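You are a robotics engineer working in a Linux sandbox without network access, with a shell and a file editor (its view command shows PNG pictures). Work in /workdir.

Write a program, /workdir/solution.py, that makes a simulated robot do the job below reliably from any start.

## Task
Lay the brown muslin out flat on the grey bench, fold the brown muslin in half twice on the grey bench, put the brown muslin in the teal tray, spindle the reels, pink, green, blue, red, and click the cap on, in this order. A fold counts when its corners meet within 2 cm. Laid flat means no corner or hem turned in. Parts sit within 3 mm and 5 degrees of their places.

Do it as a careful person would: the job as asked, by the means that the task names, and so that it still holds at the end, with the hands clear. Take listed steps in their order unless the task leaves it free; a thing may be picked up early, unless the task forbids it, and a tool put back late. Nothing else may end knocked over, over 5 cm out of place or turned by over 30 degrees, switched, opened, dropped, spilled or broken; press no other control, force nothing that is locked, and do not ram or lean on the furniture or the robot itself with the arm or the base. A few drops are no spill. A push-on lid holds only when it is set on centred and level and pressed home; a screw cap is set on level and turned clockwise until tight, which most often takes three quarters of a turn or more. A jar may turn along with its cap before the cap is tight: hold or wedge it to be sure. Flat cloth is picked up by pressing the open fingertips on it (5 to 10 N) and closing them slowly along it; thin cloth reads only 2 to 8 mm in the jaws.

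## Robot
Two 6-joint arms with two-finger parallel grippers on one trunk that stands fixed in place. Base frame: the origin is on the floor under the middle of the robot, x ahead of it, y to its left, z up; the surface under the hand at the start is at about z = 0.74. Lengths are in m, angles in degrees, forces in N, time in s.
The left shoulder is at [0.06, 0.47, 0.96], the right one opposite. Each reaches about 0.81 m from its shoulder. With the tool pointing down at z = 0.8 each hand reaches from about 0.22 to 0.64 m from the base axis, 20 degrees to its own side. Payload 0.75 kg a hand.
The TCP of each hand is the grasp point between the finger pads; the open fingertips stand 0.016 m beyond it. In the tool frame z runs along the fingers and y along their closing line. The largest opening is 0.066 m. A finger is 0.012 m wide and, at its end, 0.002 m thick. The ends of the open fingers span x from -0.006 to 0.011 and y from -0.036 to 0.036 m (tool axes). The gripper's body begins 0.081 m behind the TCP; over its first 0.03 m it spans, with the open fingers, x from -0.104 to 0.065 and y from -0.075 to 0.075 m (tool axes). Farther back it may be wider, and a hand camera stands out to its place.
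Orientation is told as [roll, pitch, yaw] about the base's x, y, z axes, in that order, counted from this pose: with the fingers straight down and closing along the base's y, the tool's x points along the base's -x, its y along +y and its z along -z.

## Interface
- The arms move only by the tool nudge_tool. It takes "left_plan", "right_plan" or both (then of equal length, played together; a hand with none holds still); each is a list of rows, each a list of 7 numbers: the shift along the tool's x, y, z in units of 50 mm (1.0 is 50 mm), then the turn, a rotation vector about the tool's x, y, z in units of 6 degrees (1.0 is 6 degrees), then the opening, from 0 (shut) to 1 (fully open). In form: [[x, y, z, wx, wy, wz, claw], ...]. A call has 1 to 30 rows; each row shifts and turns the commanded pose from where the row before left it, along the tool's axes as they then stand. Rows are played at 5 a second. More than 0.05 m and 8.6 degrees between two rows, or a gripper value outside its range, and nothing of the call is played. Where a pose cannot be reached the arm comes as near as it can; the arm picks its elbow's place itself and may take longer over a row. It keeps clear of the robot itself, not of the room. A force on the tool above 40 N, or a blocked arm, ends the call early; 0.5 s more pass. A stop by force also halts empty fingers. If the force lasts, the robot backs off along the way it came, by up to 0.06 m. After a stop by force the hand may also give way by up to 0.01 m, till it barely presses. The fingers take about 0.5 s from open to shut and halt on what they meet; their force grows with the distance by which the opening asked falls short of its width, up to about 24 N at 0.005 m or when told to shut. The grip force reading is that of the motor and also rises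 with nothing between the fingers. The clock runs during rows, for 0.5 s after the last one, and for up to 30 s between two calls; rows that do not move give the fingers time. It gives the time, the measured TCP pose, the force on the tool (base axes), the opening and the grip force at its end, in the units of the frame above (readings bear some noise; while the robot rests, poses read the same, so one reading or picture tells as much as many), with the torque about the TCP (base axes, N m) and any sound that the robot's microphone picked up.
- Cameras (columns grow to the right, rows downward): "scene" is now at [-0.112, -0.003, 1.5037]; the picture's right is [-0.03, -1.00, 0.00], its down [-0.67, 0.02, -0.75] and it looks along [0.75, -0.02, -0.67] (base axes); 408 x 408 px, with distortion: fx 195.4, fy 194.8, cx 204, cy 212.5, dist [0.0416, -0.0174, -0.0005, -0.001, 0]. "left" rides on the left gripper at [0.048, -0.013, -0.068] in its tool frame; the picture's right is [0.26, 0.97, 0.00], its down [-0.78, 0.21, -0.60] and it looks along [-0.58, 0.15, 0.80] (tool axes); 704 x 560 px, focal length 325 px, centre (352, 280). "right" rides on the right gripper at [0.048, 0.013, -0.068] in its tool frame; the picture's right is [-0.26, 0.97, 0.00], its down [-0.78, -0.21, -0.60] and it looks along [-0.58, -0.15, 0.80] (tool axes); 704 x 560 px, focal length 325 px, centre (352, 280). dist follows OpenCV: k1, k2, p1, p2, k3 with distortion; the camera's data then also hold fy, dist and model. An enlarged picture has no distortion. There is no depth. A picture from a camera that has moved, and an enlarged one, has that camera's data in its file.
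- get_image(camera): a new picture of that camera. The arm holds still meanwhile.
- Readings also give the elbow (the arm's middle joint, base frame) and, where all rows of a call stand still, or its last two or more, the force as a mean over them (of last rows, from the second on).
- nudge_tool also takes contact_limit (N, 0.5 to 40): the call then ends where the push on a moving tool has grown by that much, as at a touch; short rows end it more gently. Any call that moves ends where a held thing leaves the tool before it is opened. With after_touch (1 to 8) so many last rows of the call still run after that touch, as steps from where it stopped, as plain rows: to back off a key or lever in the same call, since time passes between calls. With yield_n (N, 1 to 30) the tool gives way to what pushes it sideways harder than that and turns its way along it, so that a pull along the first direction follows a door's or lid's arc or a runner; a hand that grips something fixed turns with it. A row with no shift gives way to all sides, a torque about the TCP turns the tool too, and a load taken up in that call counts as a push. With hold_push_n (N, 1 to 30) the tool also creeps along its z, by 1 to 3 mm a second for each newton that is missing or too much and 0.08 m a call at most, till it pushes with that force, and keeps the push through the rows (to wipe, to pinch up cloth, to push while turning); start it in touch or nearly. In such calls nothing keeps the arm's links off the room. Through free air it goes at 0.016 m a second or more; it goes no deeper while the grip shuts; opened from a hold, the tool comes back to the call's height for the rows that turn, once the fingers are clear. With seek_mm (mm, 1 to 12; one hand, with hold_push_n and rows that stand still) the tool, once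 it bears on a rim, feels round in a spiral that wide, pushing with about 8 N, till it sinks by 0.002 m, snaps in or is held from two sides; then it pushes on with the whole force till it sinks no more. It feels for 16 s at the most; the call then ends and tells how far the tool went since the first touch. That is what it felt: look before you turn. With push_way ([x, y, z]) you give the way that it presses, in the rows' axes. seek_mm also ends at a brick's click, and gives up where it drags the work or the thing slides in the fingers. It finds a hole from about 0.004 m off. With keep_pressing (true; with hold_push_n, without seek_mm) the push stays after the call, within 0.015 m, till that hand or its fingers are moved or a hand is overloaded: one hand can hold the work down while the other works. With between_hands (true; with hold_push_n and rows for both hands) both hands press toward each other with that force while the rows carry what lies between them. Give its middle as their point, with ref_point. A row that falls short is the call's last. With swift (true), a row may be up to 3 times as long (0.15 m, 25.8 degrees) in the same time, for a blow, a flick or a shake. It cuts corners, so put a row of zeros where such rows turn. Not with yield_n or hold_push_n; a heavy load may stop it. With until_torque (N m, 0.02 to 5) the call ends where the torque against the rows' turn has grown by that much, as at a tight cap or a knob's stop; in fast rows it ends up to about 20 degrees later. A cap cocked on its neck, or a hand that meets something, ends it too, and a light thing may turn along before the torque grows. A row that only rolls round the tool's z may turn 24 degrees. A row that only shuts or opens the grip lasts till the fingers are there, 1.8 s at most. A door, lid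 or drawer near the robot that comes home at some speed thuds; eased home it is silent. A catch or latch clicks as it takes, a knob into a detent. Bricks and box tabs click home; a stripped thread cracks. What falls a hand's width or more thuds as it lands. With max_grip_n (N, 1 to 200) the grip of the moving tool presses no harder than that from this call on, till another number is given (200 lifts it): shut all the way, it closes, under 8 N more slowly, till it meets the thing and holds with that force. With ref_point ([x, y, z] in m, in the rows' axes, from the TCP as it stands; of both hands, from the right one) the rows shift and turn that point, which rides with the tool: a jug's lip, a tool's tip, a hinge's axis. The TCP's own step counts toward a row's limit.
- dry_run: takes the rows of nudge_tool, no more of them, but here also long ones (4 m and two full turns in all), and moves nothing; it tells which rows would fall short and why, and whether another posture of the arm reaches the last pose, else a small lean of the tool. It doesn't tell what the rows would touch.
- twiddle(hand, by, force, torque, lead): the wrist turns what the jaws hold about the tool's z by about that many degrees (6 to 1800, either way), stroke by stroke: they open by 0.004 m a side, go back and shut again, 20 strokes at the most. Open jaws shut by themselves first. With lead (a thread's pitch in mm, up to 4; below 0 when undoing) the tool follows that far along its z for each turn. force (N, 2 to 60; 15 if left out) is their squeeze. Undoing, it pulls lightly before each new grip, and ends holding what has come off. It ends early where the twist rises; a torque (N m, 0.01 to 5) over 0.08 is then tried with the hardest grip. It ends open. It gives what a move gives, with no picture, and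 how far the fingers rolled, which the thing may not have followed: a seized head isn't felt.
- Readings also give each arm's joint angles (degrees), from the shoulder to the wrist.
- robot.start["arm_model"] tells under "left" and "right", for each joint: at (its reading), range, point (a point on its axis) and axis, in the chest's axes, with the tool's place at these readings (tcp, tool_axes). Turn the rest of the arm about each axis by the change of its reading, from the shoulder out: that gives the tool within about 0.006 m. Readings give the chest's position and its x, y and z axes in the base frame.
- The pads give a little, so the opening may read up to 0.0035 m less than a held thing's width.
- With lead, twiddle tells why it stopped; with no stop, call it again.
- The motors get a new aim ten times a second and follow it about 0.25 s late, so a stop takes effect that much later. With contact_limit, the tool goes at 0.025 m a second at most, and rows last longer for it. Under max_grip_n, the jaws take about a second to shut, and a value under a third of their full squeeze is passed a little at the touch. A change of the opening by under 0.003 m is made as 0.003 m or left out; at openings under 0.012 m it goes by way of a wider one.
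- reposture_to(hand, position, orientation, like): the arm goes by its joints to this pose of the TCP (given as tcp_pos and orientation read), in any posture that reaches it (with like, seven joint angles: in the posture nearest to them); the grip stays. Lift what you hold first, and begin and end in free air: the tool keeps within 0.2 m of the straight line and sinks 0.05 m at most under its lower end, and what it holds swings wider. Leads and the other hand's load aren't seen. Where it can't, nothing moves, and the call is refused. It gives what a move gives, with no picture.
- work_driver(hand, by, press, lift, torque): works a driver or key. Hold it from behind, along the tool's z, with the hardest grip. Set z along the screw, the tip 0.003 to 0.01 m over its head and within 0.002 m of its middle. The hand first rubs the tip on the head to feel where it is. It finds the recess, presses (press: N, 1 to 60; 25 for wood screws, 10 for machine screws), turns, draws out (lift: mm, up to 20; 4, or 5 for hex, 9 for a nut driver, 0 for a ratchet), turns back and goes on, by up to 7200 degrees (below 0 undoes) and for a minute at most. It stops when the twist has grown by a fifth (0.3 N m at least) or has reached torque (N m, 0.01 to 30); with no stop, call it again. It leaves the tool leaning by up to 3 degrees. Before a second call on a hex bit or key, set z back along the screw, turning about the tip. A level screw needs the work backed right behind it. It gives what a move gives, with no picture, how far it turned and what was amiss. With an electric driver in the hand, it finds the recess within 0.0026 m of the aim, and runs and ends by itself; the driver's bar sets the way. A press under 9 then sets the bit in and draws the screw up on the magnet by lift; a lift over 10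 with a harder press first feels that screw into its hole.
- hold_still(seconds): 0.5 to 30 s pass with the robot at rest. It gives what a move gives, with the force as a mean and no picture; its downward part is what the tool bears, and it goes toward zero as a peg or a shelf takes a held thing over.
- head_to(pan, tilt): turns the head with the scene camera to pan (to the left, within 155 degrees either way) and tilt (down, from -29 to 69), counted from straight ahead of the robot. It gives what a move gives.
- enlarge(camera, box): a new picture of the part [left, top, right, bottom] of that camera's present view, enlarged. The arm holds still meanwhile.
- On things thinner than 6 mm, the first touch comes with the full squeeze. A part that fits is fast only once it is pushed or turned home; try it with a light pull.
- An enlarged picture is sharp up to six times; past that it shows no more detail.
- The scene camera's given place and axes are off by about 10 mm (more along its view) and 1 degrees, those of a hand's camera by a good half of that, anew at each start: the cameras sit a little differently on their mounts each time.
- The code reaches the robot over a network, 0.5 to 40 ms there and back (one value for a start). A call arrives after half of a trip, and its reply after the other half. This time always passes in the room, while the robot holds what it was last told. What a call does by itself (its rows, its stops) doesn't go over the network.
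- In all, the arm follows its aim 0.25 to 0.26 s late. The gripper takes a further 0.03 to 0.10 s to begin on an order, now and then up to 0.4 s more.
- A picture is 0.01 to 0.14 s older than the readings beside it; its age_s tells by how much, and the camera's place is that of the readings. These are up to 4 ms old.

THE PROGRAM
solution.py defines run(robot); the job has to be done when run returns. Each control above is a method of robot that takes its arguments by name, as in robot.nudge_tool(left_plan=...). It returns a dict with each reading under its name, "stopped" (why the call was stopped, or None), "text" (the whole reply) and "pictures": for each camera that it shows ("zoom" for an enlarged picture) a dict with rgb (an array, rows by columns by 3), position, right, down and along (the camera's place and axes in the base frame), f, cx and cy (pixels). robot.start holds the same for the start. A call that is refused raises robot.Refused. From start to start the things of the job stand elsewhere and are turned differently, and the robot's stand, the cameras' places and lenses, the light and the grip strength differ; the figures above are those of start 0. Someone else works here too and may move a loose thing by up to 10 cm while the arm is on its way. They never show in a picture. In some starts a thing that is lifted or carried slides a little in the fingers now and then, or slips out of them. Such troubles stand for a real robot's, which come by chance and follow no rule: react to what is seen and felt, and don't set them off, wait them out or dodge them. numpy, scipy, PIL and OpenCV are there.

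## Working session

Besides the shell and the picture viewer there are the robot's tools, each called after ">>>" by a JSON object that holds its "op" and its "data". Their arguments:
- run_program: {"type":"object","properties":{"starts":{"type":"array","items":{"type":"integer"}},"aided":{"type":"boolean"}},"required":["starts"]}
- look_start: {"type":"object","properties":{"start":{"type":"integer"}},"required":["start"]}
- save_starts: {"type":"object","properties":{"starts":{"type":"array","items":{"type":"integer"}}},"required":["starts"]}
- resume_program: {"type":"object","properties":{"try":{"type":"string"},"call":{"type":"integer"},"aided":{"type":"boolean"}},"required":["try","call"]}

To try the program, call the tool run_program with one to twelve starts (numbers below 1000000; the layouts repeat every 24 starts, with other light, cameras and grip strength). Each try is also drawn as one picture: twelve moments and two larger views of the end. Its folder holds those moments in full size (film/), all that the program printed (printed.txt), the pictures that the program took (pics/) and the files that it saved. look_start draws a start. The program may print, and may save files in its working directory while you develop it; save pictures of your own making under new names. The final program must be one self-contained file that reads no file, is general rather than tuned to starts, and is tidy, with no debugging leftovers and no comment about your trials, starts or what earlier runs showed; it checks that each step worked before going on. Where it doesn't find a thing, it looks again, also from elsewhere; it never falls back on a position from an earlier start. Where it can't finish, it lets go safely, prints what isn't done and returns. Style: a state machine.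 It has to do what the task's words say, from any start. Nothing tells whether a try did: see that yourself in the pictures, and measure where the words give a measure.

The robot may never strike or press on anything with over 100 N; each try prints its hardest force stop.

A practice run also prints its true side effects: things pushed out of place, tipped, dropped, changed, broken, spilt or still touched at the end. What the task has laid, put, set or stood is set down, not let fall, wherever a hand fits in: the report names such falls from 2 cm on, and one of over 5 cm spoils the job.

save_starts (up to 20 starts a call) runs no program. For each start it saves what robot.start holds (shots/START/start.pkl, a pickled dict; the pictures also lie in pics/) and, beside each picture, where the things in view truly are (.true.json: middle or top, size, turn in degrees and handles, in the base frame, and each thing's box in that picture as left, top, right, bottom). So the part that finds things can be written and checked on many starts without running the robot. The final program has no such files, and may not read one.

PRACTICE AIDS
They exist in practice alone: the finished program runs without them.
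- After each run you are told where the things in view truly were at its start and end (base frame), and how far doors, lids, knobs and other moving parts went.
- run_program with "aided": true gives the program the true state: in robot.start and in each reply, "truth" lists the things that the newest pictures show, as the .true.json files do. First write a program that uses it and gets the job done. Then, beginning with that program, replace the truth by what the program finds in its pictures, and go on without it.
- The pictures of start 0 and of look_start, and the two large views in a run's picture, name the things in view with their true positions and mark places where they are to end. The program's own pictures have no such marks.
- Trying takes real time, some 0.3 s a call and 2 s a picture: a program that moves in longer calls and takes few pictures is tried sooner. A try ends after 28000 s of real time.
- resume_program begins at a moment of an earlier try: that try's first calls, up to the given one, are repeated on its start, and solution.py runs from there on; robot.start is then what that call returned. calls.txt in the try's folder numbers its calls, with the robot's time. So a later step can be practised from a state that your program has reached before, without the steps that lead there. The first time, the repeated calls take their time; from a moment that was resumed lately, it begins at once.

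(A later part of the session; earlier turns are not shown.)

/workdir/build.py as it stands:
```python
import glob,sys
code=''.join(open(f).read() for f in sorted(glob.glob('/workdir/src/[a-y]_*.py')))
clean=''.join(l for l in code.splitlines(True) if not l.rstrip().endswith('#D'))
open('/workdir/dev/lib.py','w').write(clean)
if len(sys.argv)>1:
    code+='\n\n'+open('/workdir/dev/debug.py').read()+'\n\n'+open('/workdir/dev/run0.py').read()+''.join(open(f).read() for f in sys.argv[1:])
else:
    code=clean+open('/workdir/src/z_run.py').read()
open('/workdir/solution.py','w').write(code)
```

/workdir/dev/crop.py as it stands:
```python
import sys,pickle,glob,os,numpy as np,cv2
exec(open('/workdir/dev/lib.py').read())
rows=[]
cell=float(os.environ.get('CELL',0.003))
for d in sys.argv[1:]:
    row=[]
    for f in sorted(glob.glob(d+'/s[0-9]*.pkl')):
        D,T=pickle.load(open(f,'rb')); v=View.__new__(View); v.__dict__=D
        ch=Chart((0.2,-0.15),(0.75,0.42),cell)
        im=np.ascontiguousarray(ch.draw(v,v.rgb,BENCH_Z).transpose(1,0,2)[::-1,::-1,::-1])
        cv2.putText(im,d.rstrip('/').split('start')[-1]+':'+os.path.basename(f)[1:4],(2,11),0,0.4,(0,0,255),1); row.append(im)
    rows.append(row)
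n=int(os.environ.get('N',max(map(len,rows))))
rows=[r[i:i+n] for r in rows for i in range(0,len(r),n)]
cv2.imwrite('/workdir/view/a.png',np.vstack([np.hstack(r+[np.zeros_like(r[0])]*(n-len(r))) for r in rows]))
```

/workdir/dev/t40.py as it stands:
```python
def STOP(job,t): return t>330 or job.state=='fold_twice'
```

```bash
cd /workdir && cat src/a_geometry.py src/b_rig.py src/e_handling.py src/z_run.py
```

```text
"""Lay the muslin flat, fold it twice, put it in the tray, spindle the four reels and click the cap on."""
import contextlib
import copy
import itertools
from collections import namedtuple

import cv2
import numpy as np
from scipy.optimize import least_squares
from scipy.spatial.transform import Rotation

cv2.setNumThreads(1)

# ---------------------------------------------------------------- the robot and the things of the job

HANDS = ("left", "right")
OTHER = {"left": "right", "right": "left"}
SIDE = {"left": 1.0, "right": -1.0}
UP = np.array([0.0, 0.0, 1.0])
FINGERS_DOWN = np.diag([-1.0, 1.0, -1.0])
FULL_OPENING = 0.066
ELBOW_ROOM = 0.045                              # how far sideways an elbow may swing behind its shoulder
FINGERTIP = np.array([0.0034, 0.0, 0.015])      # middle of the fingers' end, tool frame
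FINGERTIP_HALF_WIDTH = 0.005
# Outline edges of the finger on the tool's +y side with the jaws shut: back, tip and inner edge.
FINGER_EDGES = np.array([[[0.00812, 0.00124, 0.0164], [0.01425, 0.01506, -0.0146]],
                         [[0.00800, -0.00005, 0.0153], [-0.00160, -0.00032, 0.0147]],
                         [[-0.00104, -0.00026, 0.0164], [-0.01607, 0.00395, -0.0246]]])

BENCH_Z = 0.74
BOARD_SIZE = np.array([0.30, 0.19])
BOARD_Z = BENCH_Z + 0.009
TRAY_SIZE, TRAY_HEIGHT, TRAY_FLOOR = 0.25, 0.03, 0.005
TRAY_WITHIN_REACH = 0.34                        # x of the tray's middle, when both hands are to reach into it
REEL_RADIUS = {"pink": 0.028, "green": 0.026, "blue": 0.024, "red": 0.022}   # in spindling order
REEL_HEIGHT = 0.022
CAP_RADIUS, CAP_HEIGHT = 0.011, 0.017
SPINDLE_HEIGHT, SPINDLE_FOOT_RADIUS = 0.112, 0.042
CLOTH_SIDE = 0.352


class Trouble(Exception):
    """A step did not work; the state machine decides how to go on."""


# ---------------------------------------------------------------- geometry

def norm(v):
    return float(np.linalg.norm(v))


def unit(v):
    v = np.asarray(v, float)
    return v / np.maximum(np.linalg.norm(v, axis=-1, keepdims=True), 1e-12)


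def perp(v):
    """A plane vector turned a quarter turn anticlockwise."""
    v = np.asarray(v, float)
    return np.stack([-v[..., 1], v[..., 0]], -1)


def heading(v):
    return float(np.degrees(np.arctan2(v[1], v[0])))


def toward(degrees):
    return np.array([np.cos(np.radians(degrees)), np.sin(np.radians(degrees))])


def wrap(degrees, period=360.0):
    return (degrees + period / 2) % period - period / 2


def at_height(xy, z):
    xy = np.asarray(xy, float)[..., :2]
    return np.concatenate([xy, np.broadcast_to(z, xy.shape[:-1])[..., None]], -1)


def turn(rotvec):
    return Rotation.from_rotvec(rotvec).as_matrix()


def rotvec_of(matrix):
    return Rotation.from_matrix(matrix).as_rotvec()


def angle_between(a, b):
    return float(np.degrees(np.arccos(np.clip(unit(a) @ unit(b), -1, 1))))


def turn_onto(a, b):
    """The shortest rotation that takes direction a to direction b."""
    return turn(unit(np.cross(a, b)) * np.radians(angle_between(a, b)))


def pointing(yaw, lean=0.0, lean_to=None):
    """Fingers down and turned by yaw, then leaned so that they point toward the heading lean_to."""
    axis = at_height(-perp(toward(yaw if lean_to is None else lean_to)), 0.0)
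    return turn(axis * np.radians(lean)) @ turn(UP * np.radians(yaw)) @ FINGERS_DOWN


def rectangle(centre, size, yaw):
    """The four corners, anticlockwise."""
    u = toward(yaw)
    half = np.array([[1, 1], [-1, 1], [-1, -1], [1, -1]]) * np.asarray(size) / 2
    return np.asarray(centre)[:2] + half @ np.array([u, perp(u)])


class View:
    """A pinhole picture with the camera's place in the base frame."""

    def __init__(self, picture):
        self.rgb = picture["rgb"]
        self.place = np.array(picture["position"], float)
        u, _, vt = np.linalg.svd(np.array([picture["right"], picture["down"], picture["along"]], float).T)
        self.axes = u @ vt
        self.focal = np.array([picture["f"], picture.get("fy", picture["f"])], float)
        self.centre = np.array([picture["cx"], picture["cy"]], float) - 0.5
        self.size = np.array(self.rgb.shape[1::-1])
        self.grey = None        # the colour of the bench to this camera

    def moved(self, place, axes):
        view = copy.copy(self)
        view.place, view.axes = place, axes
        return view

    def depth(self, points):
        return (np.asarray(points) - self.place) @ self.axes[:, 2]

    def project(self, points):
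        local = (np.asarray(points, float) - self.place) @ self.axes
        return local[..., :2] / np.maximum(local[..., 2:], 1e-3) * self.focal + self.centre

    def sees(self, points, margin=2):
        uv = self.project(points)
        return (self.depth(points) > 0.02) & np.all((uv >= margin) & (uv <= self.size - 1 - margin), -1)

    def ray(self, uv):
        return unit(at_height((np.asarray(uv, float) - self.centre) / self.focal, 1.0) @ self.axes.T)

    def on_plane(self, uv, point, normal):
        ray = self.ray(uv)
        return self.place + ray * ((np.asarray(point) - self.place) @ normal / (ray @ normal))[..., None]

    def on_level(self, uv, z):
        return self.on_plane(uv, UP * z, UP)


def triangulate(views, pixels):
    """The point nearest to the rays through the pixels, and its largest distance from them."""
    across = [np.eye(3) - np.outer(v.ray(uv), v.ray(uv)) for v, uv in zip(views, pixels)]
    point = np.linalg.solve(sum(across), sum(a @ v.place for a, v in zip(across, views)))
    return point, max(norm(a @ (point - v.place)) for a, v in zip(across, views))


class Arm:
    """Reach of one arm, and the difference between its read and its true pose.

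    errors holds six joint offsets, the shift and tilt of the arm's base, and the shift and turn
    of the hand camera on its mount."""

    ERROR_SPREAD = np.r_[np.radians([1.2, 0.5, 0.5, 4.0, 2.0, 2.5]), [0.005] * 3, np.radians([0.3] * 2),
                         [0.007] * 3, np.radians([0.6] * 3)]
    JOINT_STIFFNESS = np.array([43.0, 200.0, 170.0, 10.0, 37.0, 10.0])      # N m per radian

    def __init__(self, hand, start):
        model = start["arm_model"][hand]
        points = np.array(model["point"]) + start["chest position"]
        self.shoulder = points[1]
        self.upper, self.fore = norm(points[3] - points[1]), norm(points[5] - points[3])
        self.hand = norm(np.array(model["tcp"]) + start["chest position"] - points[5])
        upper_lean = angle_between(points[3] - points[1], UP) * np.sign(
            (points[3] - points[1])[:2] @ (points[5] - points[1])[:2])
        self.upper_limit = upper_lean + model["range"][1][1] - model["at"][1]
        place, axes = read_pose(start, hand)
        camera = View(start["pictures"][hand])
        self.mount = axes.T @ (camera.place - place), axes.T @ camera.axes
        self.errors = np.zeros(len(self.ERROR_SPREAD))

    def joints(self, place, axes):
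        """Points and axes of the six joints for a pose, and how far it stays inside the arm's limits (degrees)."""
        wrist = place - self.hand * axes[:, 2]
        span = wrist - self.shoulder
        out = at_height(unit(span[:2]), 0.0)
        length = np.clip(norm(span), 0.05, self.upper + self.fore - 1e-6)
        bend = np.arccos(np.clip((self.upper ** 2 + length ** 2 - self.fore ** 2) / (2 * self.upper * length), -1, 1))
        lean = np.arctan2(norm(span[:2]), span[2]) - bend
        elbow = self.shoulder + self.upper * (np.sin(lean) * out + np.cos(lean) * UP)
        fore, pitch = unit(wrist - elbow), np.cross(UP, out)
        wrist_axis = unit(np.cross(fore, axes[:, 2]))
        wrist_bend = angle_between(fore, axes[:, 2])
        spare = min(np.degrees(bend) - 9, self.upper_limit - np.degrees(lean) - 2, wrist_bend - 10, 122 - wrist_bend,
                    100 - angle_between(pitch, wrist_axis), 168 - angle_between(wrist_axis, axes[:, 1]),
                    np.degrees(lean) + 20, 200 * (ELBOW_ROOM - abs(elbow[1] - self.shoulder[1]) * (lean < 0)))
        return (np.array([self.shoulder, self.shoulder, elbow, wrist, wrist, wrist]),
                np.array([UP, pitch, pitch, fore, wrist_axis, axes[:, 2]]), spare)

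    def error_motion(self, points, axes, errors):
        """Rotation and shift from read to true, for one or many postures."""
        rotation, shift = turn([errors[9], errors[10], 0.0]), errors[6:9]
        shift = shift + self.shoulder - rotation @ self.shoulder
        for k in range(6):
            joint, point = turn(axes[..., k, :] * errors[k]), points[..., k, :, None]
            shift = shift + (rotation @ (point - joint @ point))[..., 0]
            rotation = rotation @ joint
        return rotation, shift

    def true_pose(self, place, axes):
        rotation, shift = self.error_motion(*self.joints(place, axes)[:2], self.errors)
        return rotation @ place + shift, rotation @ axes

    def pose_to_read(self, place, axes):
        read = place, axes
        for _ in range(3):
            rotation, shift = self.error_motion(*self.joints(*read)[:2], self.errors)
            read = rotation.T @ (place - shift), rotation.T @ axes
        return read

    def camera_mount(self, errors=None):
        errors = self.errors if errors is None else errors
        return self.mount[0] + errors[11:14], self.mount[1] @ turn(errors[14:17])

    def spare(self, place, axes):
        return self.joints(*self.pose_to_read(place, axes))[2]

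    def pressing_pose(self, place, axes, force):
        """Where to send the soft arm so that it stays at this pose and bears on what it touches with that force."""
        points, ways, _ = self.joints(place, axes)
        return self.turned((place, axes), np.cross(ways, place + axes @ FINGERTIP - points) @ force / self.JOINT_STIFFNESS)

    def dead_band(self, place):
        """How far friction lets each joint trail its command; at the shoulder it grows with the load."""
        return np.radians([0.12, 0.25 + 1.1 * norm((place - self.shoulder)[:2]), 0.41, 0.23, 0.25, 0.13])

    def turned(self, pose, turns):
        """The pose after small turns of the joints."""
        points, ways, _ = self.joints(*pose)
        return pose[0] + turns @ np.cross(ways, pose[0] - points), turn(turns @ ways) @ pose[1]

    def turns_between(self, pose, other):
        """The turns of the joints that lead from one pose to another nearby."""
        points, ways, _ = self.joints(*pose)
        return np.linalg.lstsq(np.c_[np.cross(ways, pose[0] - points), ways].T,
                               np.r_[other[0] - pose[0], rotvec_of(other[1] @ pose[1].T)], rcond=1e-3)[0]

    def heading_to(self, place):
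        return heading(np.asarray(place)[:2] - self.shoulder[:2])

    def reaches(self, tip, axes):
        place = tip - axes @ FINGERTIP
        return self.joints(place, axes)[2] > -8 and self.spare(place, axes) > 0

    def leaned_to_reach(self, tip, axes, most=90):
        """These axes, leaned from or toward the shoulder just far enough for the fingertips to reach tip, or None."""
        pivot = at_height(-perp(toward(self.heading_to(tip))), 0.0)
        sense = 1 if norm((tip - self.shoulder)[:2]) > 0.3 else -1
        for lean in sense * np.arange(0, most + 1, 3):
            leaned = turn(pivot * np.radians(lean)) @ axes
            if self.reaches(tip, leaned):
                return leaned
        return None

    def level_grip(self, tip, yaw, least=0.0):
        """The most upright axes of that yaw that put both fingertips level at tip, or None."""
        if abs(wrap(yaw - self.heading_to(tip))) <= 125:
            for lean in np.arange(least, 40, 3):
                if all(self.reaches(tip + UP * rise, pointing(yaw, lean)) for rise in (-0.015, 0.02)):
                    return pointing(yaw, lean)
        return None


def tip_pose(tip, axes):
    return np.asarray(tip, float) - axes @ FINGERTIP, axes


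def lean_of(axes):
    return angle_between(axes[:, 2], -UP)


def yaw_of(axes):
    return heading(-perp(axes[:2, 1]))


def hand_points(hand, opening):
    """Points on the fingers, and on the body and camera of a hand, in its tool frame."""
    back = np.arange(0.0, 0.09, 0.008)
    fingers = [np.c_[x + slope * back, side * (opening / 2 + 0.002 + thick * back), 0.015 - back]
               for x, slope in ((-0.002, -0.37), (0.003, 0.0), (0.008, 0.2)) for side in (1, -1) for thick in (0.0, 0.45)]
    body = np.stack(np.meshgrid(np.linspace(-0.104, 0.065, 12), np.linspace(-0.075, 0.075, 11), [-0.081, -0.11, -0.14]), -1)
    lens = np.array([[0.26 * SIDE[hand], 0.97, 0.0], [-0.78, 0.21 * SIDE[hand], -0.6], [-0.58, 0.15 * SIDE[hand], 0.8]])
    cube = np.stack(np.meshgrid([-0.022, 0, 0.022], [-0.022, 0, 0.022], [0.0, -0.03]), -1).reshape(-1, 3) @ lens
    return np.concatenate(fingers), np.r_[body.reshape(-1, 3), cube + [0.048, -0.013 * SIDE[hand], -0.068]]


def clearance(hand, pose, opening, posts):
    """The least distance from a hand to the posts (x, y, radius, top), and from its body to the bench."""
    fingers, body = (pose[0] + points @ pose[1].T for points in hand_points(hand, opening))
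    points, least = np.r_[fingers, body], body[:, 2].min() - BENCH_Z
    for x, y, radius, top in posts:
        aside, above = np.hypot(points[:, 0] - x, points[:, 1] - y) - radius, points[:, 2] - top
        least = min(least, np.min(np.hypot(np.maximum(aside, 0), np.maximum(above, 0)) + np.minimum(np.maximum(aside, above), 0)))
    return least


def hands_apart(poses):
    """The least distance between the bodies of both hands at these poses."""
    left, right = (poses[h][0] + hand_points(h, 0.0)[1] * [1.0, 1.2, 1.0] @ poses[h][1].T for h in HANDS)
    return np.linalg.norm(left[:, None] - right, axis=-1).min()


def read_pose(reading, hand):
    axes = Rotation.from_euler("xyz", reading[hand + "_orientation"], degrees=True).as_matrix() @ FINGERS_DOWN
    return np.array(reading[hand + "_tcp_pos"], float), axes


# ---------------------------------------------------------------- moving and looking

class Rig:
    """The robot, spoken to in true base-frame poses."""

    def __init__(self, robot):
        self.robot = robot
        self.reading = dict(robot.start)
        self.arms = {h: Arm(h, robot.start) for h in HANDS}
        self.aim = {h: read_pose(self.reading, h) for h in HANDS}
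        self.lead = {h: np.zeros(6) for h in HANDS}
        self.jaws = {h: self.opening(h) for h in HANDS}
        self.scene_error = np.zeros(6)
        self.scene = None
        self.grey = {}

    def call(self, control, **arguments):
        try:
            reply = getattr(self.robot, control)(**arguments)
        except self.robot.Refused as refusal:
            self.aim = {h: read_pose(self.reading, h) for h in HANDS}
            raise Trouble(f"{control} was refused: {refusal}") from refusal
        self.reading.update(reply)
        return reply

    def pose(self, hand):
        return self.arms[hand].true_pose(*read_pose(self.reading, hand))

    def tip(self, hand):
        place, axes = self.pose(hand)
        return place + axes @ FINGERTIP

    def opening(self, hand):
        return self.reading[hand + "_opening"]

    def force(self, hand):
        return np.array(self.reading[hand + "_contact_force"], float)

    def aimed_pose(self, hand):
        return self.arms[hand].true_pose(*self.aim[hand])

    def rows_along(self, hand, path):
        """Rows for a path, with every joint's command leading by its dead band in the way that it turns."""
        arm, rows = self.arms[hand], []
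        sent = arm.turned(self.aim[hand], self.lead[hand])
        for place, axes, opening in path:
            last, aim = self.aim[hand], arm.pose_to_read(place, axes)
            room = 1 - max(norm(aim[0] - last[0]) / 0.05, norm(rotvec_of(last[1].T @ aim[1])) / 0.15)
            band = arm.dead_band(place)
            swing = np.clip(8 * arm.turns_between(last, aim), -2.5 * room * band, 2.5 * room * band)
            self.aim[hand], self.jaws[hand] = aim, opening
            self.lead[hand] = np.clip(self.lead[hand] + swing, -band, band)
            (place, axes), sent = sent, arm.turned(aim, self.lead[hand])
            rows.append([float(x) for x in (*(axes.T @ (sent[0] - place) / 0.05), *(np.degrees(rotvec_of(axes.T @ sent[1])) / 6),
                                            np.clip(opening / FULL_OPENING, 0, 1))])
        return rows

    def anchor(self, hand):
        """Count the next rows from where the hand has got to, so that what it fell short by is made up for."""
        arm, here = self.arms[hand], read_pose(self.reading, hand)
        band = arm.dead_band(here[0])
        self.lead[hand] = np.clip(self.lead[hand] + arm.turns_between(here, self.aim[hand]), -band, band)
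        self.aim[hand] = here

    def play(self, paths, pressing=False, **options):
        """Play equally long lists of (place, axes, opening); tells why the motion was stopped, if it was."""
        plans = {hand + "_plan": self.rows_along(hand, path) for hand, path in paths.items()}
        stopped = None
        for first in range(0, len(next(iter(plans.values()))), 30):
            stopped = self.call("nudge_tool", **{key: plan[first:first + 30] for key, plan in plans.items()}, **options)["stopped"]
            if stopped:
                break
        if stopped or not pressing:
            for hand in paths:
                self.anchor(hand)
        return stopped

    def follow(self, routes, step=0.035, opening=None, **options):
        """Move each hand through its list of (place, axes) waypoints, the hands in step with each other."""
        routes = {h: [self.aimed_pose(h)] + list(route) for h, route in routes.items()}
        legs = [max(max(norm(r[i + 1][0] - r[i][0]) / step, norm(rotvec_of(r[i][1].T @ r[i + 1][1])) / 0.1, 0.05)
                    for r in routes.values()) for i in range(len(next(iter(routes.values()))) - 1)]
        count = int(np.ceil(sum(legs)))
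        pace = np.r_[0.5, np.ones(count - 1), 0.5] if count > 1 else np.ones(1)
        progress = np.interp(np.cumsum(pace) / pace.sum() * sum(legs), np.r_[0, np.cumsum(legs)], range(len(legs) + 1))
        paths = {}
        for hand, route in routes.items():
            width = (opening or {}).get(hand, self.jaws[hand])
            paths[hand] = []
            for t in progress:
                i = min(int(t), len(legs) - 1)
                (p0, a0), (p1, a1) = route[i], route[i + 1]
                place, axes = p0 + (t - i) * (p1 - p0), a0 @ turn((t - i) * rotvec_of(a0.T @ a1))
                paths[hand].append((place, axes, width))
        return self.play(paths, **options)

    def move(self, goals, within=None, **options):
        """Move each hand straight to its (place, axes)."""
        return self.follow({h: [goal] for h, goal in goals.items()}, **options) or self.correct(goals, within)

    def correct(self, goals, within):
        """Make up for what is left of a motion, until the fingertips are within that distance of their goals."""
        for _ in range(4 if within else 0):
            off = {h: [(p, a)] for h, (p, a) in goals.items() if norm(self.tip(h) - p - a @ FINGERTIP) > within}
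            stopped = self.follow(off) if off else None
            if stopped or not off:
                return stopped
        return None

    def set_jaws(self, openings, rows=1, **options):
        """Open or shut the jaws in so many rows, while the hands stand still."""
        plans = {hand + "_plan": [[0.0] * 6 + [float(np.clip(w / FULL_OPENING, 0, 1))]
                                  for w in np.linspace(self.jaws[hand], width, rows + 1)[1:]]
                 for hand, width in openings.items()}
        self.jaws.update(openings)
        return self.call("nudge_tool", **plans, **options)["stopped"]

    def placed(self, camera, picture):
        """The picture as a View from where its camera truly is."""
        view = View(picture)
        view.grey = self.grey.get(camera)
        if camera == "scene":
            return view.moved(view.place + self.scene_error[:3], turn(self.scene_error[3:]) @ view.axes)
        place, axes = self.pose(camera)
        offset, mount = self.arms[camera].camera_mount()
        return view.moved(place + axes @ offset, axes @ mount)

    def look(self, hand):
        return self.placed(hand, self.call("get_image", camera=hand)["pictures"][hand])

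    def enlarge(self, camera, whole, points, margin=0.0):
        """An enlarged picture of the part of the whole view that holds the points."""
        uv = whole.project(points).reshape(-1, 2)
        pad = margin * whole.focal[0] / float(np.min(whole.depth(points)))
        half = np.clip(np.max((np.ptp(uv, axis=0) / 2 + pad) / whole.size), 1 / 12, 0.5) * whole.size
        middle = np.clip((uv.min(0) + uv.max(0)) / 2, half, whole.size - half)
        box = [float(x) for x in np.r_[middle - half, middle + half]]
        return self.placed(camera, self.call("enlarge", camera=camera, box=box)["pictures"]["zoom"])

    def scene_view(self, points, margin=0.0):
        return self.enlarge("scene", self.scene, points, margin)


# ---------------------------------------------------------------- moves that several steps share

PARKED = {"left": (np.array([0.31, 0.50, 1.04]), pointing(0)), "right": (np.array([0.36, -0.42, 1.02]), pointing(0))}


def reachable_pose(rig, hand, tip, axes):
    """The pose with the fingertips at tip, leaned from these axes as far as the arm needs, its body clear of the bench."""
    leaned = rig.arms[hand].leaned_to_reach(np.asarray(tip, float), axes)
    if leaned is None:
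        raise Trouble(f"the {hand} hand cannot reach {np.round(tip, 2)}")
    place, _ = tip_pose(tip, leaned)
    return place + UP * max(0.008 - clearance(hand, (place, leaned), 0.0, ()), 0.0), leaned


def travel(rig, goals, height, **options):
    """Go up to that height, across, and down to the goals."""
    routes = {}
    for hand, (place, axes) in goals.items():
        here, now = rig.pose(hand)
        routes[hand] = [reachable_pose(rig, hand, at_height(p + a @ FINGERTIP, max(height, (p + a @ FINGERTIP)[2])), a)
                        for p, a in ((here, now), (place, axes))] + [(place, axes)]
    stopped = rig.follow(routes, **options)
    if stopped or any(norm(rig.pose(hand)[0] - place) > 0.025 for hand, (place, _) in goals.items()):
        raise Trouble(f"a hand did not get to its goal ({stopped or 'fell short'})")


def park(rig, hands=HANDS):
    away = [h for h in hands if norm(rig.pose(h)[0] - PARKED[h][0]) > 0.03]
    if away:
        travel(rig, {h: PARKED[h] for h in away}, 0.93, step=0.045)


def withdraw(rig):
    """Open and park both hands, by way of their joints if there is no straight way."""
    rig.set_jaws({h: max(rig.opening(h), 0.03) for h in HANDS})
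    for hand in HANDS:
        try:
            park(rig, [hand])
        except Trouble:
            place, axes = rig.pose(hand)
            rig.move({hand: (at_height(place, max(place[2], 0.98)), axes)})
            rig.call("reposture_to", hand=hand, position=[float(x) for x in PARKED[hand][0]], orientation=[0.0, 0.0, 0.0])
            rig.aim[hand], rig.lead[hand] = read_pose(rig.reading, hand), np.zeros(6)


def pushing_down(rig, hand, force):
    return {"hold_push_n": force, "push_way": [float(x) for x in -rig.pose(hand)[1][2]]}


def slide_tray(rig, tray, goals):
    """Take the tray by its left wall and slide it through the goals (x, y, yaw)."""
    def grip(pose, z):
        outward = perp(toward(pose[2]))
        return tip_pose(at_height(pose[:2] + outward * (TRAY_SIZE / 2 - 0.003), z), pointing(pose[2]))

    low = BENCH_Z + 0.017
    travel(rig, {"left": grip(tray, low + 0.035)}, 0.88, opening={"left": 0.028})
    rig.move({"left": grip(tray, low + 0.03)}, within=0.002)
    stopped = rig.move({"left": grip(tray, low)}, step=0.015)
    rig.set_jaws({"left": 0.0}, rows=2)
    log('  tray gripped', st(rig, 'left'))  #D
    held = not stopped and 0.002 < rig.opening("left") < 0.009
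    if held:
        rig.follow({"left": [grip(goal, low) for goal in goals]}, step=0.018)
        rig.move({"left": grip(goals[-1], low)}, step=0.015)
    rig.set_jaws({"left": 0.022})
    place, axes = rig.pose("left")
    rig.move({"left": (place + 0.06 * UP, axes)})
    park(rig)
    if not held:
        raise Trouble("the fingers missed the tray's wall")


def run(robot):
    job = Job(robot)
    while job.state != "done":
        job.step()
```

```bash
cd /workdir && echo "def STOP(job,t): return t>400 or job.state=='fold_twice'" > dev/t40.py && python build.py dev/t40.py && cat dev/debug.py dev/run0.py
```

```text
import time, pickle, traceback, os
_LOG=[None]
def log(*a):
    if _LOG[0] is None: _LOG[0]=open('log.txt','a')
    print(*a,file=_LOG[0],flush=True)
def f3(v,n=3): return np.round(np.asarray(v,float),n).tolist()
TRUTH={}
_call=Rig.call
def _logged(self,control,**k):
    r=_call(self,control,**k); self.ncall=getattr(self,'ncall',0)+1
    for t in r.get('truth') or []: TRUTH[t['name']]=t
    if r.get('stopped'): log('   STOP',self.ncall,r['stopped'][:150])
    return r
Rig.call=_logged
def st(rig,h): return f"[{rig.ncall} t{rig.reading['time_s']}] {h} tip{f3(rig.tip(h),4)} lean{angle_between(rig.pose(h)[1][:,2],-UP):.0f} F{f3(rig.force(h),1)} w{rig.opening(h)}"
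import glob as _glob, copy as _copy
def checkpoint(job,name):
    rig=job.rig; robot=rig.robot; rig.robot=None; rig.reading.pop('pictures',None)
    f=open(f'ck_{rig.ncall:04d}_{name}.pkl','wb'); _P(f).dump((dict(job.__dict__),TRUTH)); f.close(); rig.robot=robot
    open('ck.txt','a').write(f"{rig.ncall} {name} {rig.reading['time_s']} {' '.join(map(str,list(rig.reading['left_tcp_pos'])+list(rig.reading['right_tcp_pos'])))}\n")
    log('== checkpoint',rig.ncall,name,rig.reading['time_s'])
class _P(pickle.Pickler):
    def persistent_id(self,o):
        return o.__name__ if isinstance(o,type) and globals().get(o.__name__) is o and o.__module__==Trouble.__module__ else None
    def reducer_override(self,o):
        t=type(o)
        if t.__module__==Trouble.__module__ and globals().get(t.__name__) is t and not isinstance(o,type):
            import copyreg; return copyreg._reconstructor,(t,object,None),o.__dict__
        return NotImplemented
class _U(pickle.Unpickler):
    def persistent_load(self,n): return globals()[n]
def restore(job,robot):
    JOB[0]=job
    s=robot.start
    if s['time_s']<1: return None
    key=np.r_[s['time_s']*0.01,s['left_tcp_pos'],s['right_tcp_pos']]; c=[]
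    for f in _glob.glob('/workdir/runs/*_start'+os.getcwd().split('start')[-1].split('_')[0]+'*/ck.txt'):
        for l in open(f):
            w=l.split(); c.append((round(norm(np.array(w[2:],float)*np.r_[0.01,np.ones(6)]-key),4),-int(f.split('/')[-2][:3]),f[:-6]+f'ck_{int(w[0]):04d}_{w[1]}.pkl',w[1]))
    d,_,f,name=min(c); log('restore',f,d)
    state,T=_U(open(f,'rb')).load(); job.__dict__.update(state); TRUTH.update(T); job.rig.robot=robot
    if d>0.003:
        rig=job.rig; rig.reading.update({k:v for k,v in s.items() if k!='pictures'})
        for h in HANDS: rig.aim[h]=read_pose(s,h); rig.jaws[h]=rig.opening(h) if rig.opening(h)>0.012 else 0.0
        rig.lead={h:np.zeros(6) for h in HANDS}; rig.ncall=500
    return name
def save(name,view):
    cv2.imwrite(name+'.png',view.rgb[...,::-1]); pickle.dump((view.__dict__,dict(TRUTH)),open(name+'.pkl','wb'))
def gauge(job,p):
    job=getattr(job,'rig',job)
    B=np.array(TRUTH['small project board']['centre']); p=np.asarray(p,float)
    return (p-B)@turn(UP*np.radians(wrap(job.board[2],180))).T+np.r_[job.board[:2],B[2]]
def tcorners(job): return gauge(job,TRUTH['brown muslin']['own_corners'])
_play=Rig.play
def _checked(self,paths,**k):
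    for h,p in paths.items():
        sp=[self.arms[h].spare(a,b) for a,b,_ in p]
        if min(sp)<-1: log('   REACH',h,f3(min(sp),1),f3(p[int(np.argmin(sp))][0]))
    return _play(self,paths,**k)
Rig.play=_checked

def snap(rig,sh):
    name=f's{rig.ncall:03d}'; save(name,sh.view)
    m=TRUTH.get('brown muslin')
    log(name,'share',f3(sh.share,2),*[f"({t.corner[0]:.3f},{t.corner[1]:.3f} a{t.angle:.0f} c{t.crooked*1000:.1f} b{t.blunt*1000:.1f})" for t in sh.corners()])
    if m: log('     true',f3(tcorners(rig)),'open',m['lies_open'],'top',m['top_z'])

def peek(rig,tag,pairs=((0,1),(3,2))):
    if not TRUTH: return
    rig.call('get_image',camera='scene'); c=tcorners(rig)
    log('  ',tag,*[f3((c[a]-c[b])*1000,0) for a,b in pairs],'low',*[f3(c[b][:2]) for a,b in pairs],'top',TRUTH['brown muslin']['top_z'])

PAIRS={-1:((0,1),(3,2)),1:((0,2),(1,2),(3,2))}; JOB=[None]
def run(robot):
    job=Job.__new__(Job)
    if not restore(job,robot): job.__init__(robot)
    t0=job.rig.reading['time_s']
    while job.state!='done' and not STOP(job,job.rig.reading['time_s']-t0):
        try: job.step()
        except Exception: log(traceback.format_exc()); return
        checkpoint(job,job.state)
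```

>>> {"op": "run_program", "data": {"starts": [0,1,2,3,7,12], "aided": true}}

```text
start 0: the program ran to its end; ended at 422 s after 254 calls; force stops 5, the hardest at 40 N; side effects: ck tray was pushed out of place; picture: runs/113_start0/film.png
truly, at the start (base frame, m): brown muslin middle [0.532, -0.039, 0.761], its own corners [[0.489, -0.046, 0.741], [0.537, -0.135, 0.744], [0.537, 0.036, 0.764], [0.536, 0.086, 0.741]], 18% lying open; grey bench top [0.68, 0.035, 0.74], turned -90.0 degrees; tray top [0.504, 0.28, 0.745], turned -84.0 degrees; pink lace reel middle [0.429, -0.33, 0.76], turned 25.0 degrees; green lace reel middle [0.359, -0.155, 0.756], turned -7.0 degrees; blue lace reel middle [0.46, -0.222, 0.76], turned -90.0 degrees; red lace reel middle [0.305, -0.319, 0.756], turned -143.0 degrees; wooden end cap middle [0.639, -0.286, 0.748], turned 97.0 degrees; small project board middle [0.47, -0.27, 0.744], turned -90.0 degrees; teal tray middle [0.504, 0.28, 0.755], turned -84.0 degrees; reel spindle middle [0.56, -0.245, 0.805], turned -90.0 degrees
truly, at the end (base frame, m): brown muslin middle [0.487, -0.067, 0.765], its own corners [[0.41, -0.166, 0.741], [0.473, -0.092, 0.741], [0.502, -0.065, 0.741], [0.421, -0.009, 0.741]], 16% lying open; grey bench top [0.68, 0.035, 0.74], turned -90.0 degrees; tray top [0.419, 0.57, 0.745], turned -89.0 degrees; pink lace reel middle [0.429, -0.33, 0.76], turned 25.0 degrees; green lace reel middle [0.359, -0.155, 0.756], turned -7.0 degrees; blue lace reel middle [0.46, -0.222, 0.76], turned -90.0 degrees; red lace reel middle [0.305, -0.319, 0.756], turned -143.0 degrees; teal tray middle [0.419, 0.57, 0.755], turned -89.0 degrees; small project board middle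 [0.47, -0.27, 0.744], turned -90.0 degrees; reel spindle middle [0.56, -0.245, 0.805], turned -90.0 degrees; yellow t-shirt middle [0.643, 0.549, 0.772], its own corners (two of the hem, then the upper outer ends) [[0.564, 0.545, 0.741], [0.636, 0.553, 0.741], [0.692, 0.451, 0.741], [0.588, 0.626, 0.741]], the middle of its top edge [0.727, 0.527, 0.745], 20% lying open

start 1: the program ran to its end; ended at 413 s after 257 calls; force stops 7, the hardest at 40 N; side effects: ck tray was pushed out of place; picture: runs/113_start1/film.png
truly, at the start (base frame, m): brown muslin middle [0.48, 0.016, 0.76], its own corners [[0.443, -0.01, 0.741], [0.496, -0.1, 0.745], [0.476, 0.095, 0.772], [0.447, 0.132, 0.742]], 20% lying open; grey bench top [0.68, 0.035, 0.74], turned -90.0 degrees; tray top [0.506, 0.293, 0.745], turned -91.0 degrees; pink lace reel middle [0.473, -0.341, 0.76], turned 76.0 degrees; green lace reel middle [0.354, -0.195, 0.76], turned -47.0 degrees; blue lace reel middle [0.304, -0.316, 0.756], turned -174.0 degrees; red lace reel middle [0.383, -0.383, 0.756], turned 93.0 degrees; wooden end cap middle [0.519, -0.163, 0.751], turned 178.0 degrees; small project board middle [0.47, -0.27, 0.744], turned -90.0 degrees; reel spindle middle [0.56, -0.245, 0.805], turned -90.0 degrees; teal tray middle [0.506, 0.293, 0.755], turned -91.0 degrees
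truly, at the end (base frame, m): brown muslin middle [0.483, -0.069, 0.765], its own corners [[0.545, -0.102, 0.741], [0.454, -0.138, 0.741], [0.496, -0.031, 0.741], [0.4, -0.093, 0.741]], 15% lying open; grey bench top [0.68, 0.035, 0.74], turned -90.0 degrees; tray top [0.415, 0.576, 0.745], turned -89.0 degrees; pink lace reel middle [0.473, -0.341, 0.76], turned 76.0 degrees; green lace reel middle [0.354, -0.195, 0.76], turned -47.0 degrees; blue lace reel middle [0.304, -0.316, 0.756], turned -174.0 degrees; red lace reel middle [0.383, -0.383, 0.756], turned 93.0 degrees; wooden end cap middle [0.526, -0.163, 0.751], turned -177.0 degrees; teal tray middle [0.415, 0.576, 0.755], turned -89.0 degrees; small project board middle [0.47, -0.27, 0.744], turned -90.0 degrees; reel spindle middle [0.56, -0.245, 0.805], turned -90.0 degrees; yellow t-shirt middle [0.643, 0.55, 0.772], its own corners (two of the hem, then the upper outer ends) [[0.564, 0.545, 0.741], [0.636, 0.553, 0.741], [0.692, 0.451, 0.741], [0.588, 0.626, 0.741]], the middle of its top edge [0.727, 0.527, 0.745], 20% lying open

start 2: the program ran to its end; ended at 423 s after 260 calls; force stops 1, the hardest at 40 N; side effects: ck tray was pushed out of place; picture: runs/113_start2/film.png
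truly, at the start (base frame, m): brown muslin middle [0.5, 0.065, 0.762], its own corners [[0.459, 0.047, 0.741], [0.488, -0.045, 0.751], [0.482, 0.107, 0.779], [0.511, 0.212, 0.774]], 21% lying open; grey bench top [0.63, 0.085, 0.74], turned -90.0 degrees; tray top [0.396, 0.291, 0.745], turned -95.0 degrees; pink lace reel middle [0.44, -0.332, 0.757], turned -127.0 degrees; green lace reel middle [0.287, -0.113, 0.757], turned -53.0 degrees; blue lace reel middle [0.394, -0.2, 0.76], turned -176.0 degrees; red lace reel middle [0.303, -0.245, 0.76], turned 113.0 degrees; wooden end cap middle [0.625, -0.27, 0.751], turned -59.0 degrees; small project board middle [0.42, -0.22, 0.744], turned -90.0 degrees; reel spindle middle [0.51, -0.195, 0.805], turned -90.0 degrees; teal tray middle [0.396, 0.291, 0.755], turned -95.0 degrees
truly, at the end (base frame, m): brown muslin middle [0.444, 0.234, 0.763], its own corners [[0.379, 0.28, 0.741], [0.401, 0.314, 0.753], [0.392, 0.14, 0.758], [0.452, 0.189, 0.743]], 15% lying open; grey bench top [0.63, 0.085, 0.74], turned -90.0 degrees; tray top [0.368, 0.627, 0.745], turned -89.0 degrees; pink lace reel middle [0.44, -0.332, 0.757], turned -127.0 degrees; green lace reel middle [0.287, -0.113, 0.757], turned -53.0 degrees; blue lace reel middle [0.394, -0.2, 0.76], turned -176.0 degrees; red lace reel middle [0.303, -0.245, 0.76], turned 113.0 degrees; teal tray middle [0.368, 0.627, 0.755], turned -89.0 degrees; small project board middle [0.42, -0.22, 0.744], turned -90.0 degrees; reel spindle middle [0.51, -0.195, 0.805], turned -90.0 degrees; yellow t-shirt middle [0.594, 0.611, 0.769], its own corners (two of the hem, then the upper outer ends) [[0.513, 0.597, 0.742], [0.586, 0.604, 0.741], [0.642, 0.501, 0.741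], [0.555, 0.702, 0.741]], the middle of its top edge [0.677, 0.577, 0.745], 22% lying open

start 3: the program ran to its end; ended at 489 s after 302 calls; force stops 1, the hardest at 40 N; side effects: ck tray was pushed out of place; picture: runs/113_start3/film.png
truly, at the start (base frame, m): brown muslin middle [0.53, 0.102, 0.764], its own corners [[0.491, 0.093, 0.741], [0.502, 0.006, 0.745], [0.496, 0.15, 0.789], [0.52, 0.244, 0.746]], 19% lying open; tray top [0.429, 0.311, 0.745], turned -101.0 degrees; pink lace reel middle [0.403, -0.218, 0.76], turned -4.0 degrees; green lace reel middle [0.301, -0.189, 0.76], turned -166.0 degrees; blue lace reel middle [0.389, -0.111, 0.757], turned -77.0 degrees; red lace reel middle [0.415, -0.324, 0.757], turned 7.0 degrees; wooden end cap middle [0.52, -0.285, 0.757], turned -90.0 degrees; small project board middle [0.42, -0.22, 0.744], turned -90.0 degrees; reel spindle middle [0.51, -0.195, 0.805], turned -90.0 degrees; teal tray middle [0.429, 0.311, 0.755], turned -101.0 degrees
truly, at the end (base frame, m): brown muslin middle [0.485, 0.168, 0.748], its own corners [[0.473, 0.36, 0.741], [0.378, 0.225, 0.741], [0.486, -0.058, 0.752], [0.406, 0.12, 0.741]], 40% lying open; grey bench top [0.63, 0.085, 0.74], turned -90.0 degrees; tray top [0.358, 0.623, 0.745], turned -88.0 degrees; pink lace reel middle [0.403, -0.218, 0.76], turned -4.0 degrees; green lace reel middle [0.301, -0.189, 0.76], turned -166.0 degrees; blue lace reel middle [0.389, -0.111, 0.757], turned -77.0 degrees; red lace reel middle [0.415, -0.324, 0.757], turned 7.0 degrees; teal tray middle [0.358, 0.623, 0.755], turned -88.0 degrees; small project board middle [0.42, -0.22, 0.744], turned -90.0 degrees; reel spindle middle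 [0.51, -0.195, 0.805], turned -90.0 degrees; yellow t-shirt middle [0.593, 0.599, 0.772], its own corners (two of the hem, then the upper outer ends) [[0.514, 0.595, 0.741], [0.586, 0.603, 0.741], [0.642, 0.501, 0.741], [0.538, 0.676, 0.741]], the middle of its top edge [0.677, 0.577, 0.745], 20% lying open

start 7: the program ran to its end; ended at 428 s after 243 calls; force stops 5, the hardest at 40 N; side effects: ck tray was pushed out of place; picture: runs/113_start7/film.png
truly, at the start (base frame, m): brown muslin middle [0.558, -0.026, 0.764], its own corners [[0.521, -0.032, 0.741], [0.589, -0.116, 0.747], [0.533, 0.034, 0.784], [0.508, 0.091, 0.741]], 18% lying open; grey bench top [0.68, 0.035, 0.74], turned -90.0 degrees; tray top [0.477, 0.278, 0.745], turned -99.0 degrees; pink lace reel middle [0.453, -0.347, 0.76], turned 80.0 degrees; green lace reel middle [0.328, -0.155, 0.756], turned -33.0 degrees; blue lace reel middle [0.612, -0.324, 0.76], turned 91.0 degrees; red lace reel middle [0.31, -0.372, 0.757], turned 111.0 degrees; wooden end cap middle [0.449, -0.158, 0.748], turned -96.0 degrees; small project board middle [0.47, -0.27, 0.744], turned -90.0 degrees; reel spindle middle [0.56, -0.245, 0.805], turned -90.0 degrees; teal tray middle [0.477, 0.278, 0.755], turned -99.0 degrees
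truly, at the end (base frame, m): brown muslin middle [0.464, -0.086, 0.765], its own corners [[0.417, -0.021, 0.741], [0.384, -0.05, 0.747], [0.5, -0.024, 0.741], [0.493, -0.051, 0.741]], 18% lying open; grey bench top [0.68, 0.035, 0.74], turned -90.0 degrees; tray top [0.421, 0.57, 0.745], turned -90.0 degrees; pink lace reel middle [0.453, -0.347, 0.76], turned 80.0 degrees; green lace reel middle [0.328, -0.155, 0.756], turned -33.0 degrees; blue lace reel middle [0.612, -0.324, 0.76], turned 91.0 degrees; red lace reel middle [0.31, -0.372, 0.757], turned 111.0 degrees; wooden end cap middle [0.449, -0.161, 0.748], turned -95.0 degrees; teal tray middle [0.421, 0.57, 0.755], turned -90.0 degrees; small project board middle [0.47, -0.27, 0.744], turned -90.0 degrees; reel spindle middle [0.56, -0.245, 0.805], turned -90.0 degrees; yellow t-shirt middle [0.643, 0.55, 0.772], its own corners (two of the hem, then the upper outer ends) [[0.564, 0.545, 0.741], [0.636, 0.553, 0.741], [0.692, 0.451, 0.741], [0.588, 0.627, 0.741]], the middle of its top edge [0.727, 0.527, 0.745], 20% lying open

start 12: the program ran to its end; ended at 400 s after 229 calls; force stops 1, the hardest at 40 N; side effects: ck tray was pushed out of place; picture: runs/113_start12/film.png
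truly, at the start (base frame, m): brown muslin middle [0.494, 0.033, 0.765], its own corners [[0.455, 0.028, 0.743], [0.511, -0.055, 0.751], [0.499, 0.109, 0.772], [0.479, 0.162, 0.741]], 17% lying open; grey bench top [0.63, 0.085, 0.74], turned -90.0 degrees; tray top [0.469, 0.299, 0.745], turned -88.0 degrees; pink lace reel middle [0.295, -0.105, 0.756], turned 167.0 degrees; green lace reel middle [0.37, -0.334, 0.756], turned 179.0 degrees; blue lace reel middle [0.344, -0.193, 0.76], turned -66.0 degrees; red lace reel middle [0.32, -0.268, 0.76], turned -90.0 degrees; wooden end cap middle [0.37, -0.09, 0.749], turned -159.0 degrees; small project board middle [0.42, -0.22, 0.744], turned -90.0 degrees; reel spindle middle [0.51, -0.195, 0.805], turned -90.0 degrees; teal tray middle [0.469, 0.299, 0.755], turned -88.0 degrees
truly, at the end (base frame, m): brown muslin middle [0.428, 0.154, 0.766], its own corners [[0.4, 0.244, 0.76], [0.439, 0.163, 0.744], [0.411, 0.232, 0.774], [0.385, 0.223, 0.741]], 15% lying open; grey bench top [0.63, 0.085, 0.74], turned -90.0 degrees; tray top [0.363, 0.628, 0.745], turned -89.0 degrees; pink lace reel middle [0.295, -0.105, 0.756], turned 167.0 degrees; green lace reel middle [0.37, -0.334, 0.756], turned 179.0 degrees; blue lace reel middle [0.344, -0.193, 0.76], turned -66.0 degrees; red lace reel middle [0.32, -0.268, 0.76], turned -90.0 degrees; wooden end cap middle [0.37, -0.09, 0.749], turned -159.0 degrees; teal tray middle [0.363, 0.628, 0.755], turned -89.0 degrees; small project board middle [0.42, -0.22, 0.744], turned -90.0 degrees; reel spindle middle [0.51, -0.195, 0.805], turned -90.0 degrees; yellow t-shirt middle [0.594, 0.611, 0.769], its own corners (two of the hem, then the upper outer ends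) [[0.513, 0.597, 0.742], [0.586, 0.603, 0.741], [0.642, 0.501, 0.741], [0.554, 0.701, 0.741]], the middle of its top edge [0.677, 0.576, 0.745], 22% lying open
```

```bash
cd /workdir; for s in 0 1 2 3 7 12; do echo "--- $s"; awk '{printf "%s@%d ",$2,$3}' runs/113_start$s/ck.txt; echo; grep -h "TROUBLE\|STOP\|REACH\|Trace\|Error" runs/113_start$s/log.txt | cut -c1-170; done; CELL=0.0035 python dev/crop.py runs/113_start{0,1,2,3,7,12}
```

```text
--- 0
move_tray_aside@66 move_tray_aside@90 spread@90 spread@132 spread@172 spread@212 spread@250 spread@294 spread@336 spread@377 spread@421 
TROUBLE spread a hand did not get to its goal (fell short)
   STOP 80 stopped in row 5 (right hand): the force on the tool passed its limit at 40 N (the readings are from after the stop); the commanded pose is now the me
TROUBLE spread a hand did not get to its goal (fell short)
   STOP 105 stopped in row 4 (right hand): the force on the tool passed its limit at 40 N (the readings are from after the stop); the commanded pose is now the me
TROUBLE spread a hand did not get to its goal (fell short)
TROUBLE spread a hand did not get to its goal (fell short)
TROUBLE spread a hand did not get to its goal (fell short)
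TROUBLE spread a hand did not get to its goal (fell short)
   STOP 202 stopped in row 4 (right hand): the force on the tool passed its limit at 40 N (the readings are from after the stop); the commanded pose is now the me
TROUBLE spread a hand did not get to its goal (fell short)
   STOP 227 stopped in row 3 (right hand): the force on the tool passed its limit at 40 N (the readings are from after the stop); the commanded pose is now the me
TROUBLE spread a hand did not get to its goal (fell short)
   STOP 251 stopped in row 4 (right hand): the force on the tool passed its limit at 40 N (the readings are from after the stop); the commanded pose is now the me
--- 1
move_tray_aside@65 move_tray_aside@88 spread@88 spread@128 spread@170 spread@211 spread@251 spread@295 spread@334 spread@373 spread@413 
TROUBLE spread a hand did not get to its goal (fell short)
   STOP 80 stopped in row 5 (right hand): the force on the tool passed its limit at 40 N (the readings are from after the stop); the commanded pose is now the me
TROUBLE spread a hand did not get to its goal (fell short)
   STOP 118 stopped in row 5 (right hand): the held thing left the tool; the commanded pose is now the measured one
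TROUBLE spread a hand did not get to its goal (fell short)
   STOP 130 stopped in row 4 (right hand): the force on the tool passed its limit at 40 N (the readings are from after the stop); the commanded pose is now the me
   STOP 151 stopped in row 15 (right hand): the arm was blocked (hand on the other arm); the commanded pose is now the measured one
TROUBLE spread a hand did not get to its goal (stopped in row 15 (right hand): the arm was blocked (hand on the other arm); the commanded pose is now the measured one)
   STOP 155 stopped in row 5 (right hand): the force on the tool passed its limit at 40 N (the readings are from after the stop); the commanded pose is now the me
TROUBLE spread a hand did not get to its goal (fell short)
   STOP 179 stopped in row 4 (right hand): the force on the tool passed its limit at 40 N (the readings are from after the stop); the commanded pose is now the me
   STOP 181 stopped in row 5 (left hand): the arm was blocked; the commanded pose is now the measured one
TROUBLE spread a hand did not get to its goal (fell short)
   STOP 205 stopped in row 4 (right hand): the force on the tool passed its limit at 40 N (the readings are from after the stop); the commanded pose is now the me
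TROUBLE spread a hand did not get to its goal (fell short)
   STOP 229 stopped in row 4 (right hand): the force on the tool passed its limit at 40 N (the readings are from after the stop); the commanded pose is now the me
TROUBLE spread a hand did not get to its goal (fell short)
   STOP 254 stopped in row 6 (right hand): the force on the tool passed its limit at 40 N (the readings are from after the stop); the commanded pose is now the me
--- 2
move_tray_aside@66 move_tray_aside@110 move_tray_aside@127 spread@127 spread@166 spread@202 spread@232 spread@267 move_tray_aside@357 spread@357 spread@387 spread@423 
TROUBLE spread a hand did not get to its goal (fell short)
   STOP 97 stopped in row 3 (right hand): the force on the tool passed its limit at 40 N (the readings are from after the stop) (hand on the other arm); the comm
TROUBLE spread the trailing end of the muslin is out of reach
TROUBLE spread the trailing end of the muslin is out of reach
TROUBLE spread the trailing end of the muslin is out of reach
TROUBLE spread the trailing end of the muslin is out of reach
TROUBLE spread the trailing end of the muslin is out of reach
--- 3
move_tray_aside@67 move_tray_aside@103 move_tray_aside@120 spread@120 spread@163 spread@209 spread@240 move_tray_aside@339 spread@339 move_tray_aside@396 spread@396 move_tray_aside@489 
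TROUBLE spread a hand did not get to its goal (fell short)
   STOP 99 stopped in row 4 (right hand): the force on the tool passed its limit at 40 N (the readings are from after the stop); the commanded pose is now the me
TROUBLE spread the trailing end of the muslin is out of reach
TROUBLE spread the trailing end of the muslin is out of reach
   STOP 209 stopped in row 6 (left hand): the held thing left the tool; the commanded pose is now the measured one
   REACH right -2.3 [0.457, 0.068, 0.774]
   REACH right -2.3 [0.457, 0.068, 0.774]
   REACH right -4.8 [0.452, 0.064, 0.746]
   REACH right -4.5 [0.454, 0.065, 0.75]
   STOP 219 stopped in row 4 (right hand): the held thing left the tool; the commanded pose is now the measured one
   REACH right -2.3 [0.457, 0.068, 0.774]
   REACH right -2.3 [0.457, 0.068, 0.774]
   REACH right -4.8 [0.452, 0.064, 0.746]
   REACH right -4.5 [0.454, 0.065, 0.75]
   REACH left -1.6 [0.186, 0.282, 1.032]
--- 7
move_tray_aside@65 move_tray_aside@90 spread@90 spread@130 spread@176 spread@221 spread@264 spread@305 spread@385 spread@428 
   STOP 69 stopped in row 4 (right hand): the held thing left the tool; the commanded pose is now the measured one
TROUBLE spread a hand did not get to its goal (fell short)
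   STOP 81 stopped in row 4 (right hand): the force on the tool passed its limit at 40 N (the readings are from after the stop); the commanded pose is now the me
TROUBLE spread a hand did not get to its goal (fell short)
   STOP 105 stopped in row 4 (right hand): the force on the tool passed its limit at 40 N (the readings are from after the stop); the commanded pose is now the me
TROUBLE spread a hand did not get to its goal (fell short)
   STOP 130 stopped in row 3 (right hand): the arm was blocked (hand on the other arm); the commanded pose is now the measured one
TROUBLE spread a hand did not get to its goal (fell short)
   STOP 153 stopped in row 4 (right hand): the force on the tool passed its limit at 40 N (the readings are from after the stop); the commanded pose is now the me
TROUBLE spread a hand did not get to its goal (fell short)
   STOP 178 stopped in row 4 (right hand): the force on the tool passed its limit at 40 N (the readings are from after the stop); the commanded pose is now the me
   STOP 213 stopped in row 5 (right hand): the arm was blocked (hand on the other arm); the commanded pose is now the measured one
TROUBLE spread a hand did not get to its goal (stopped in row 5 (right hand): the arm was blocked (hand on the other arm); the commanded pose is now the measured one)
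   STOP 217 stopped in row 4 (left hand): the arm was blocked; the commanded pose is now the measured one
TROUBLE spread a hand did not get to its goal (fell short)
   STOP 240 stopped in row 4 (right hand): the force on the tool passed its limit at 40 N (the readings are from after the stop); the commanded pose is now the me
--- 12
move_tray_aside@66 move_tray_aside@89 spread@89 spread@129 spread@166 spread@197 spread@233 spread@272 spread@318 spread@359 spread@400 
TROUBLE spread a hand did not get to its goal (fell short)
   STOP 79 stopped in row 3 (right hand): the force on the tool passed its limit at 40 N (the readings are from after the stop); the commanded pose is now the me
TROUBLE spread the trailing end of the muslin is out of reach
TROUBLE spread the trailing end of the muslin is out of reach
TROUBLE spread the trailing end of the muslin is out of reach
   STOP 154 stopped in row 5 (left hand): the held thing left the tool; the commanded pose is now the measured one
TROUBLE spread the trailing end of the muslin is out of reach
TROUBLE spread the trailing end of the muslin is out of reach
TROUBLE spread the trailing end of the muslin is out of reach
TROUBLE spread the trailing end of the muslin is out of reach
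```

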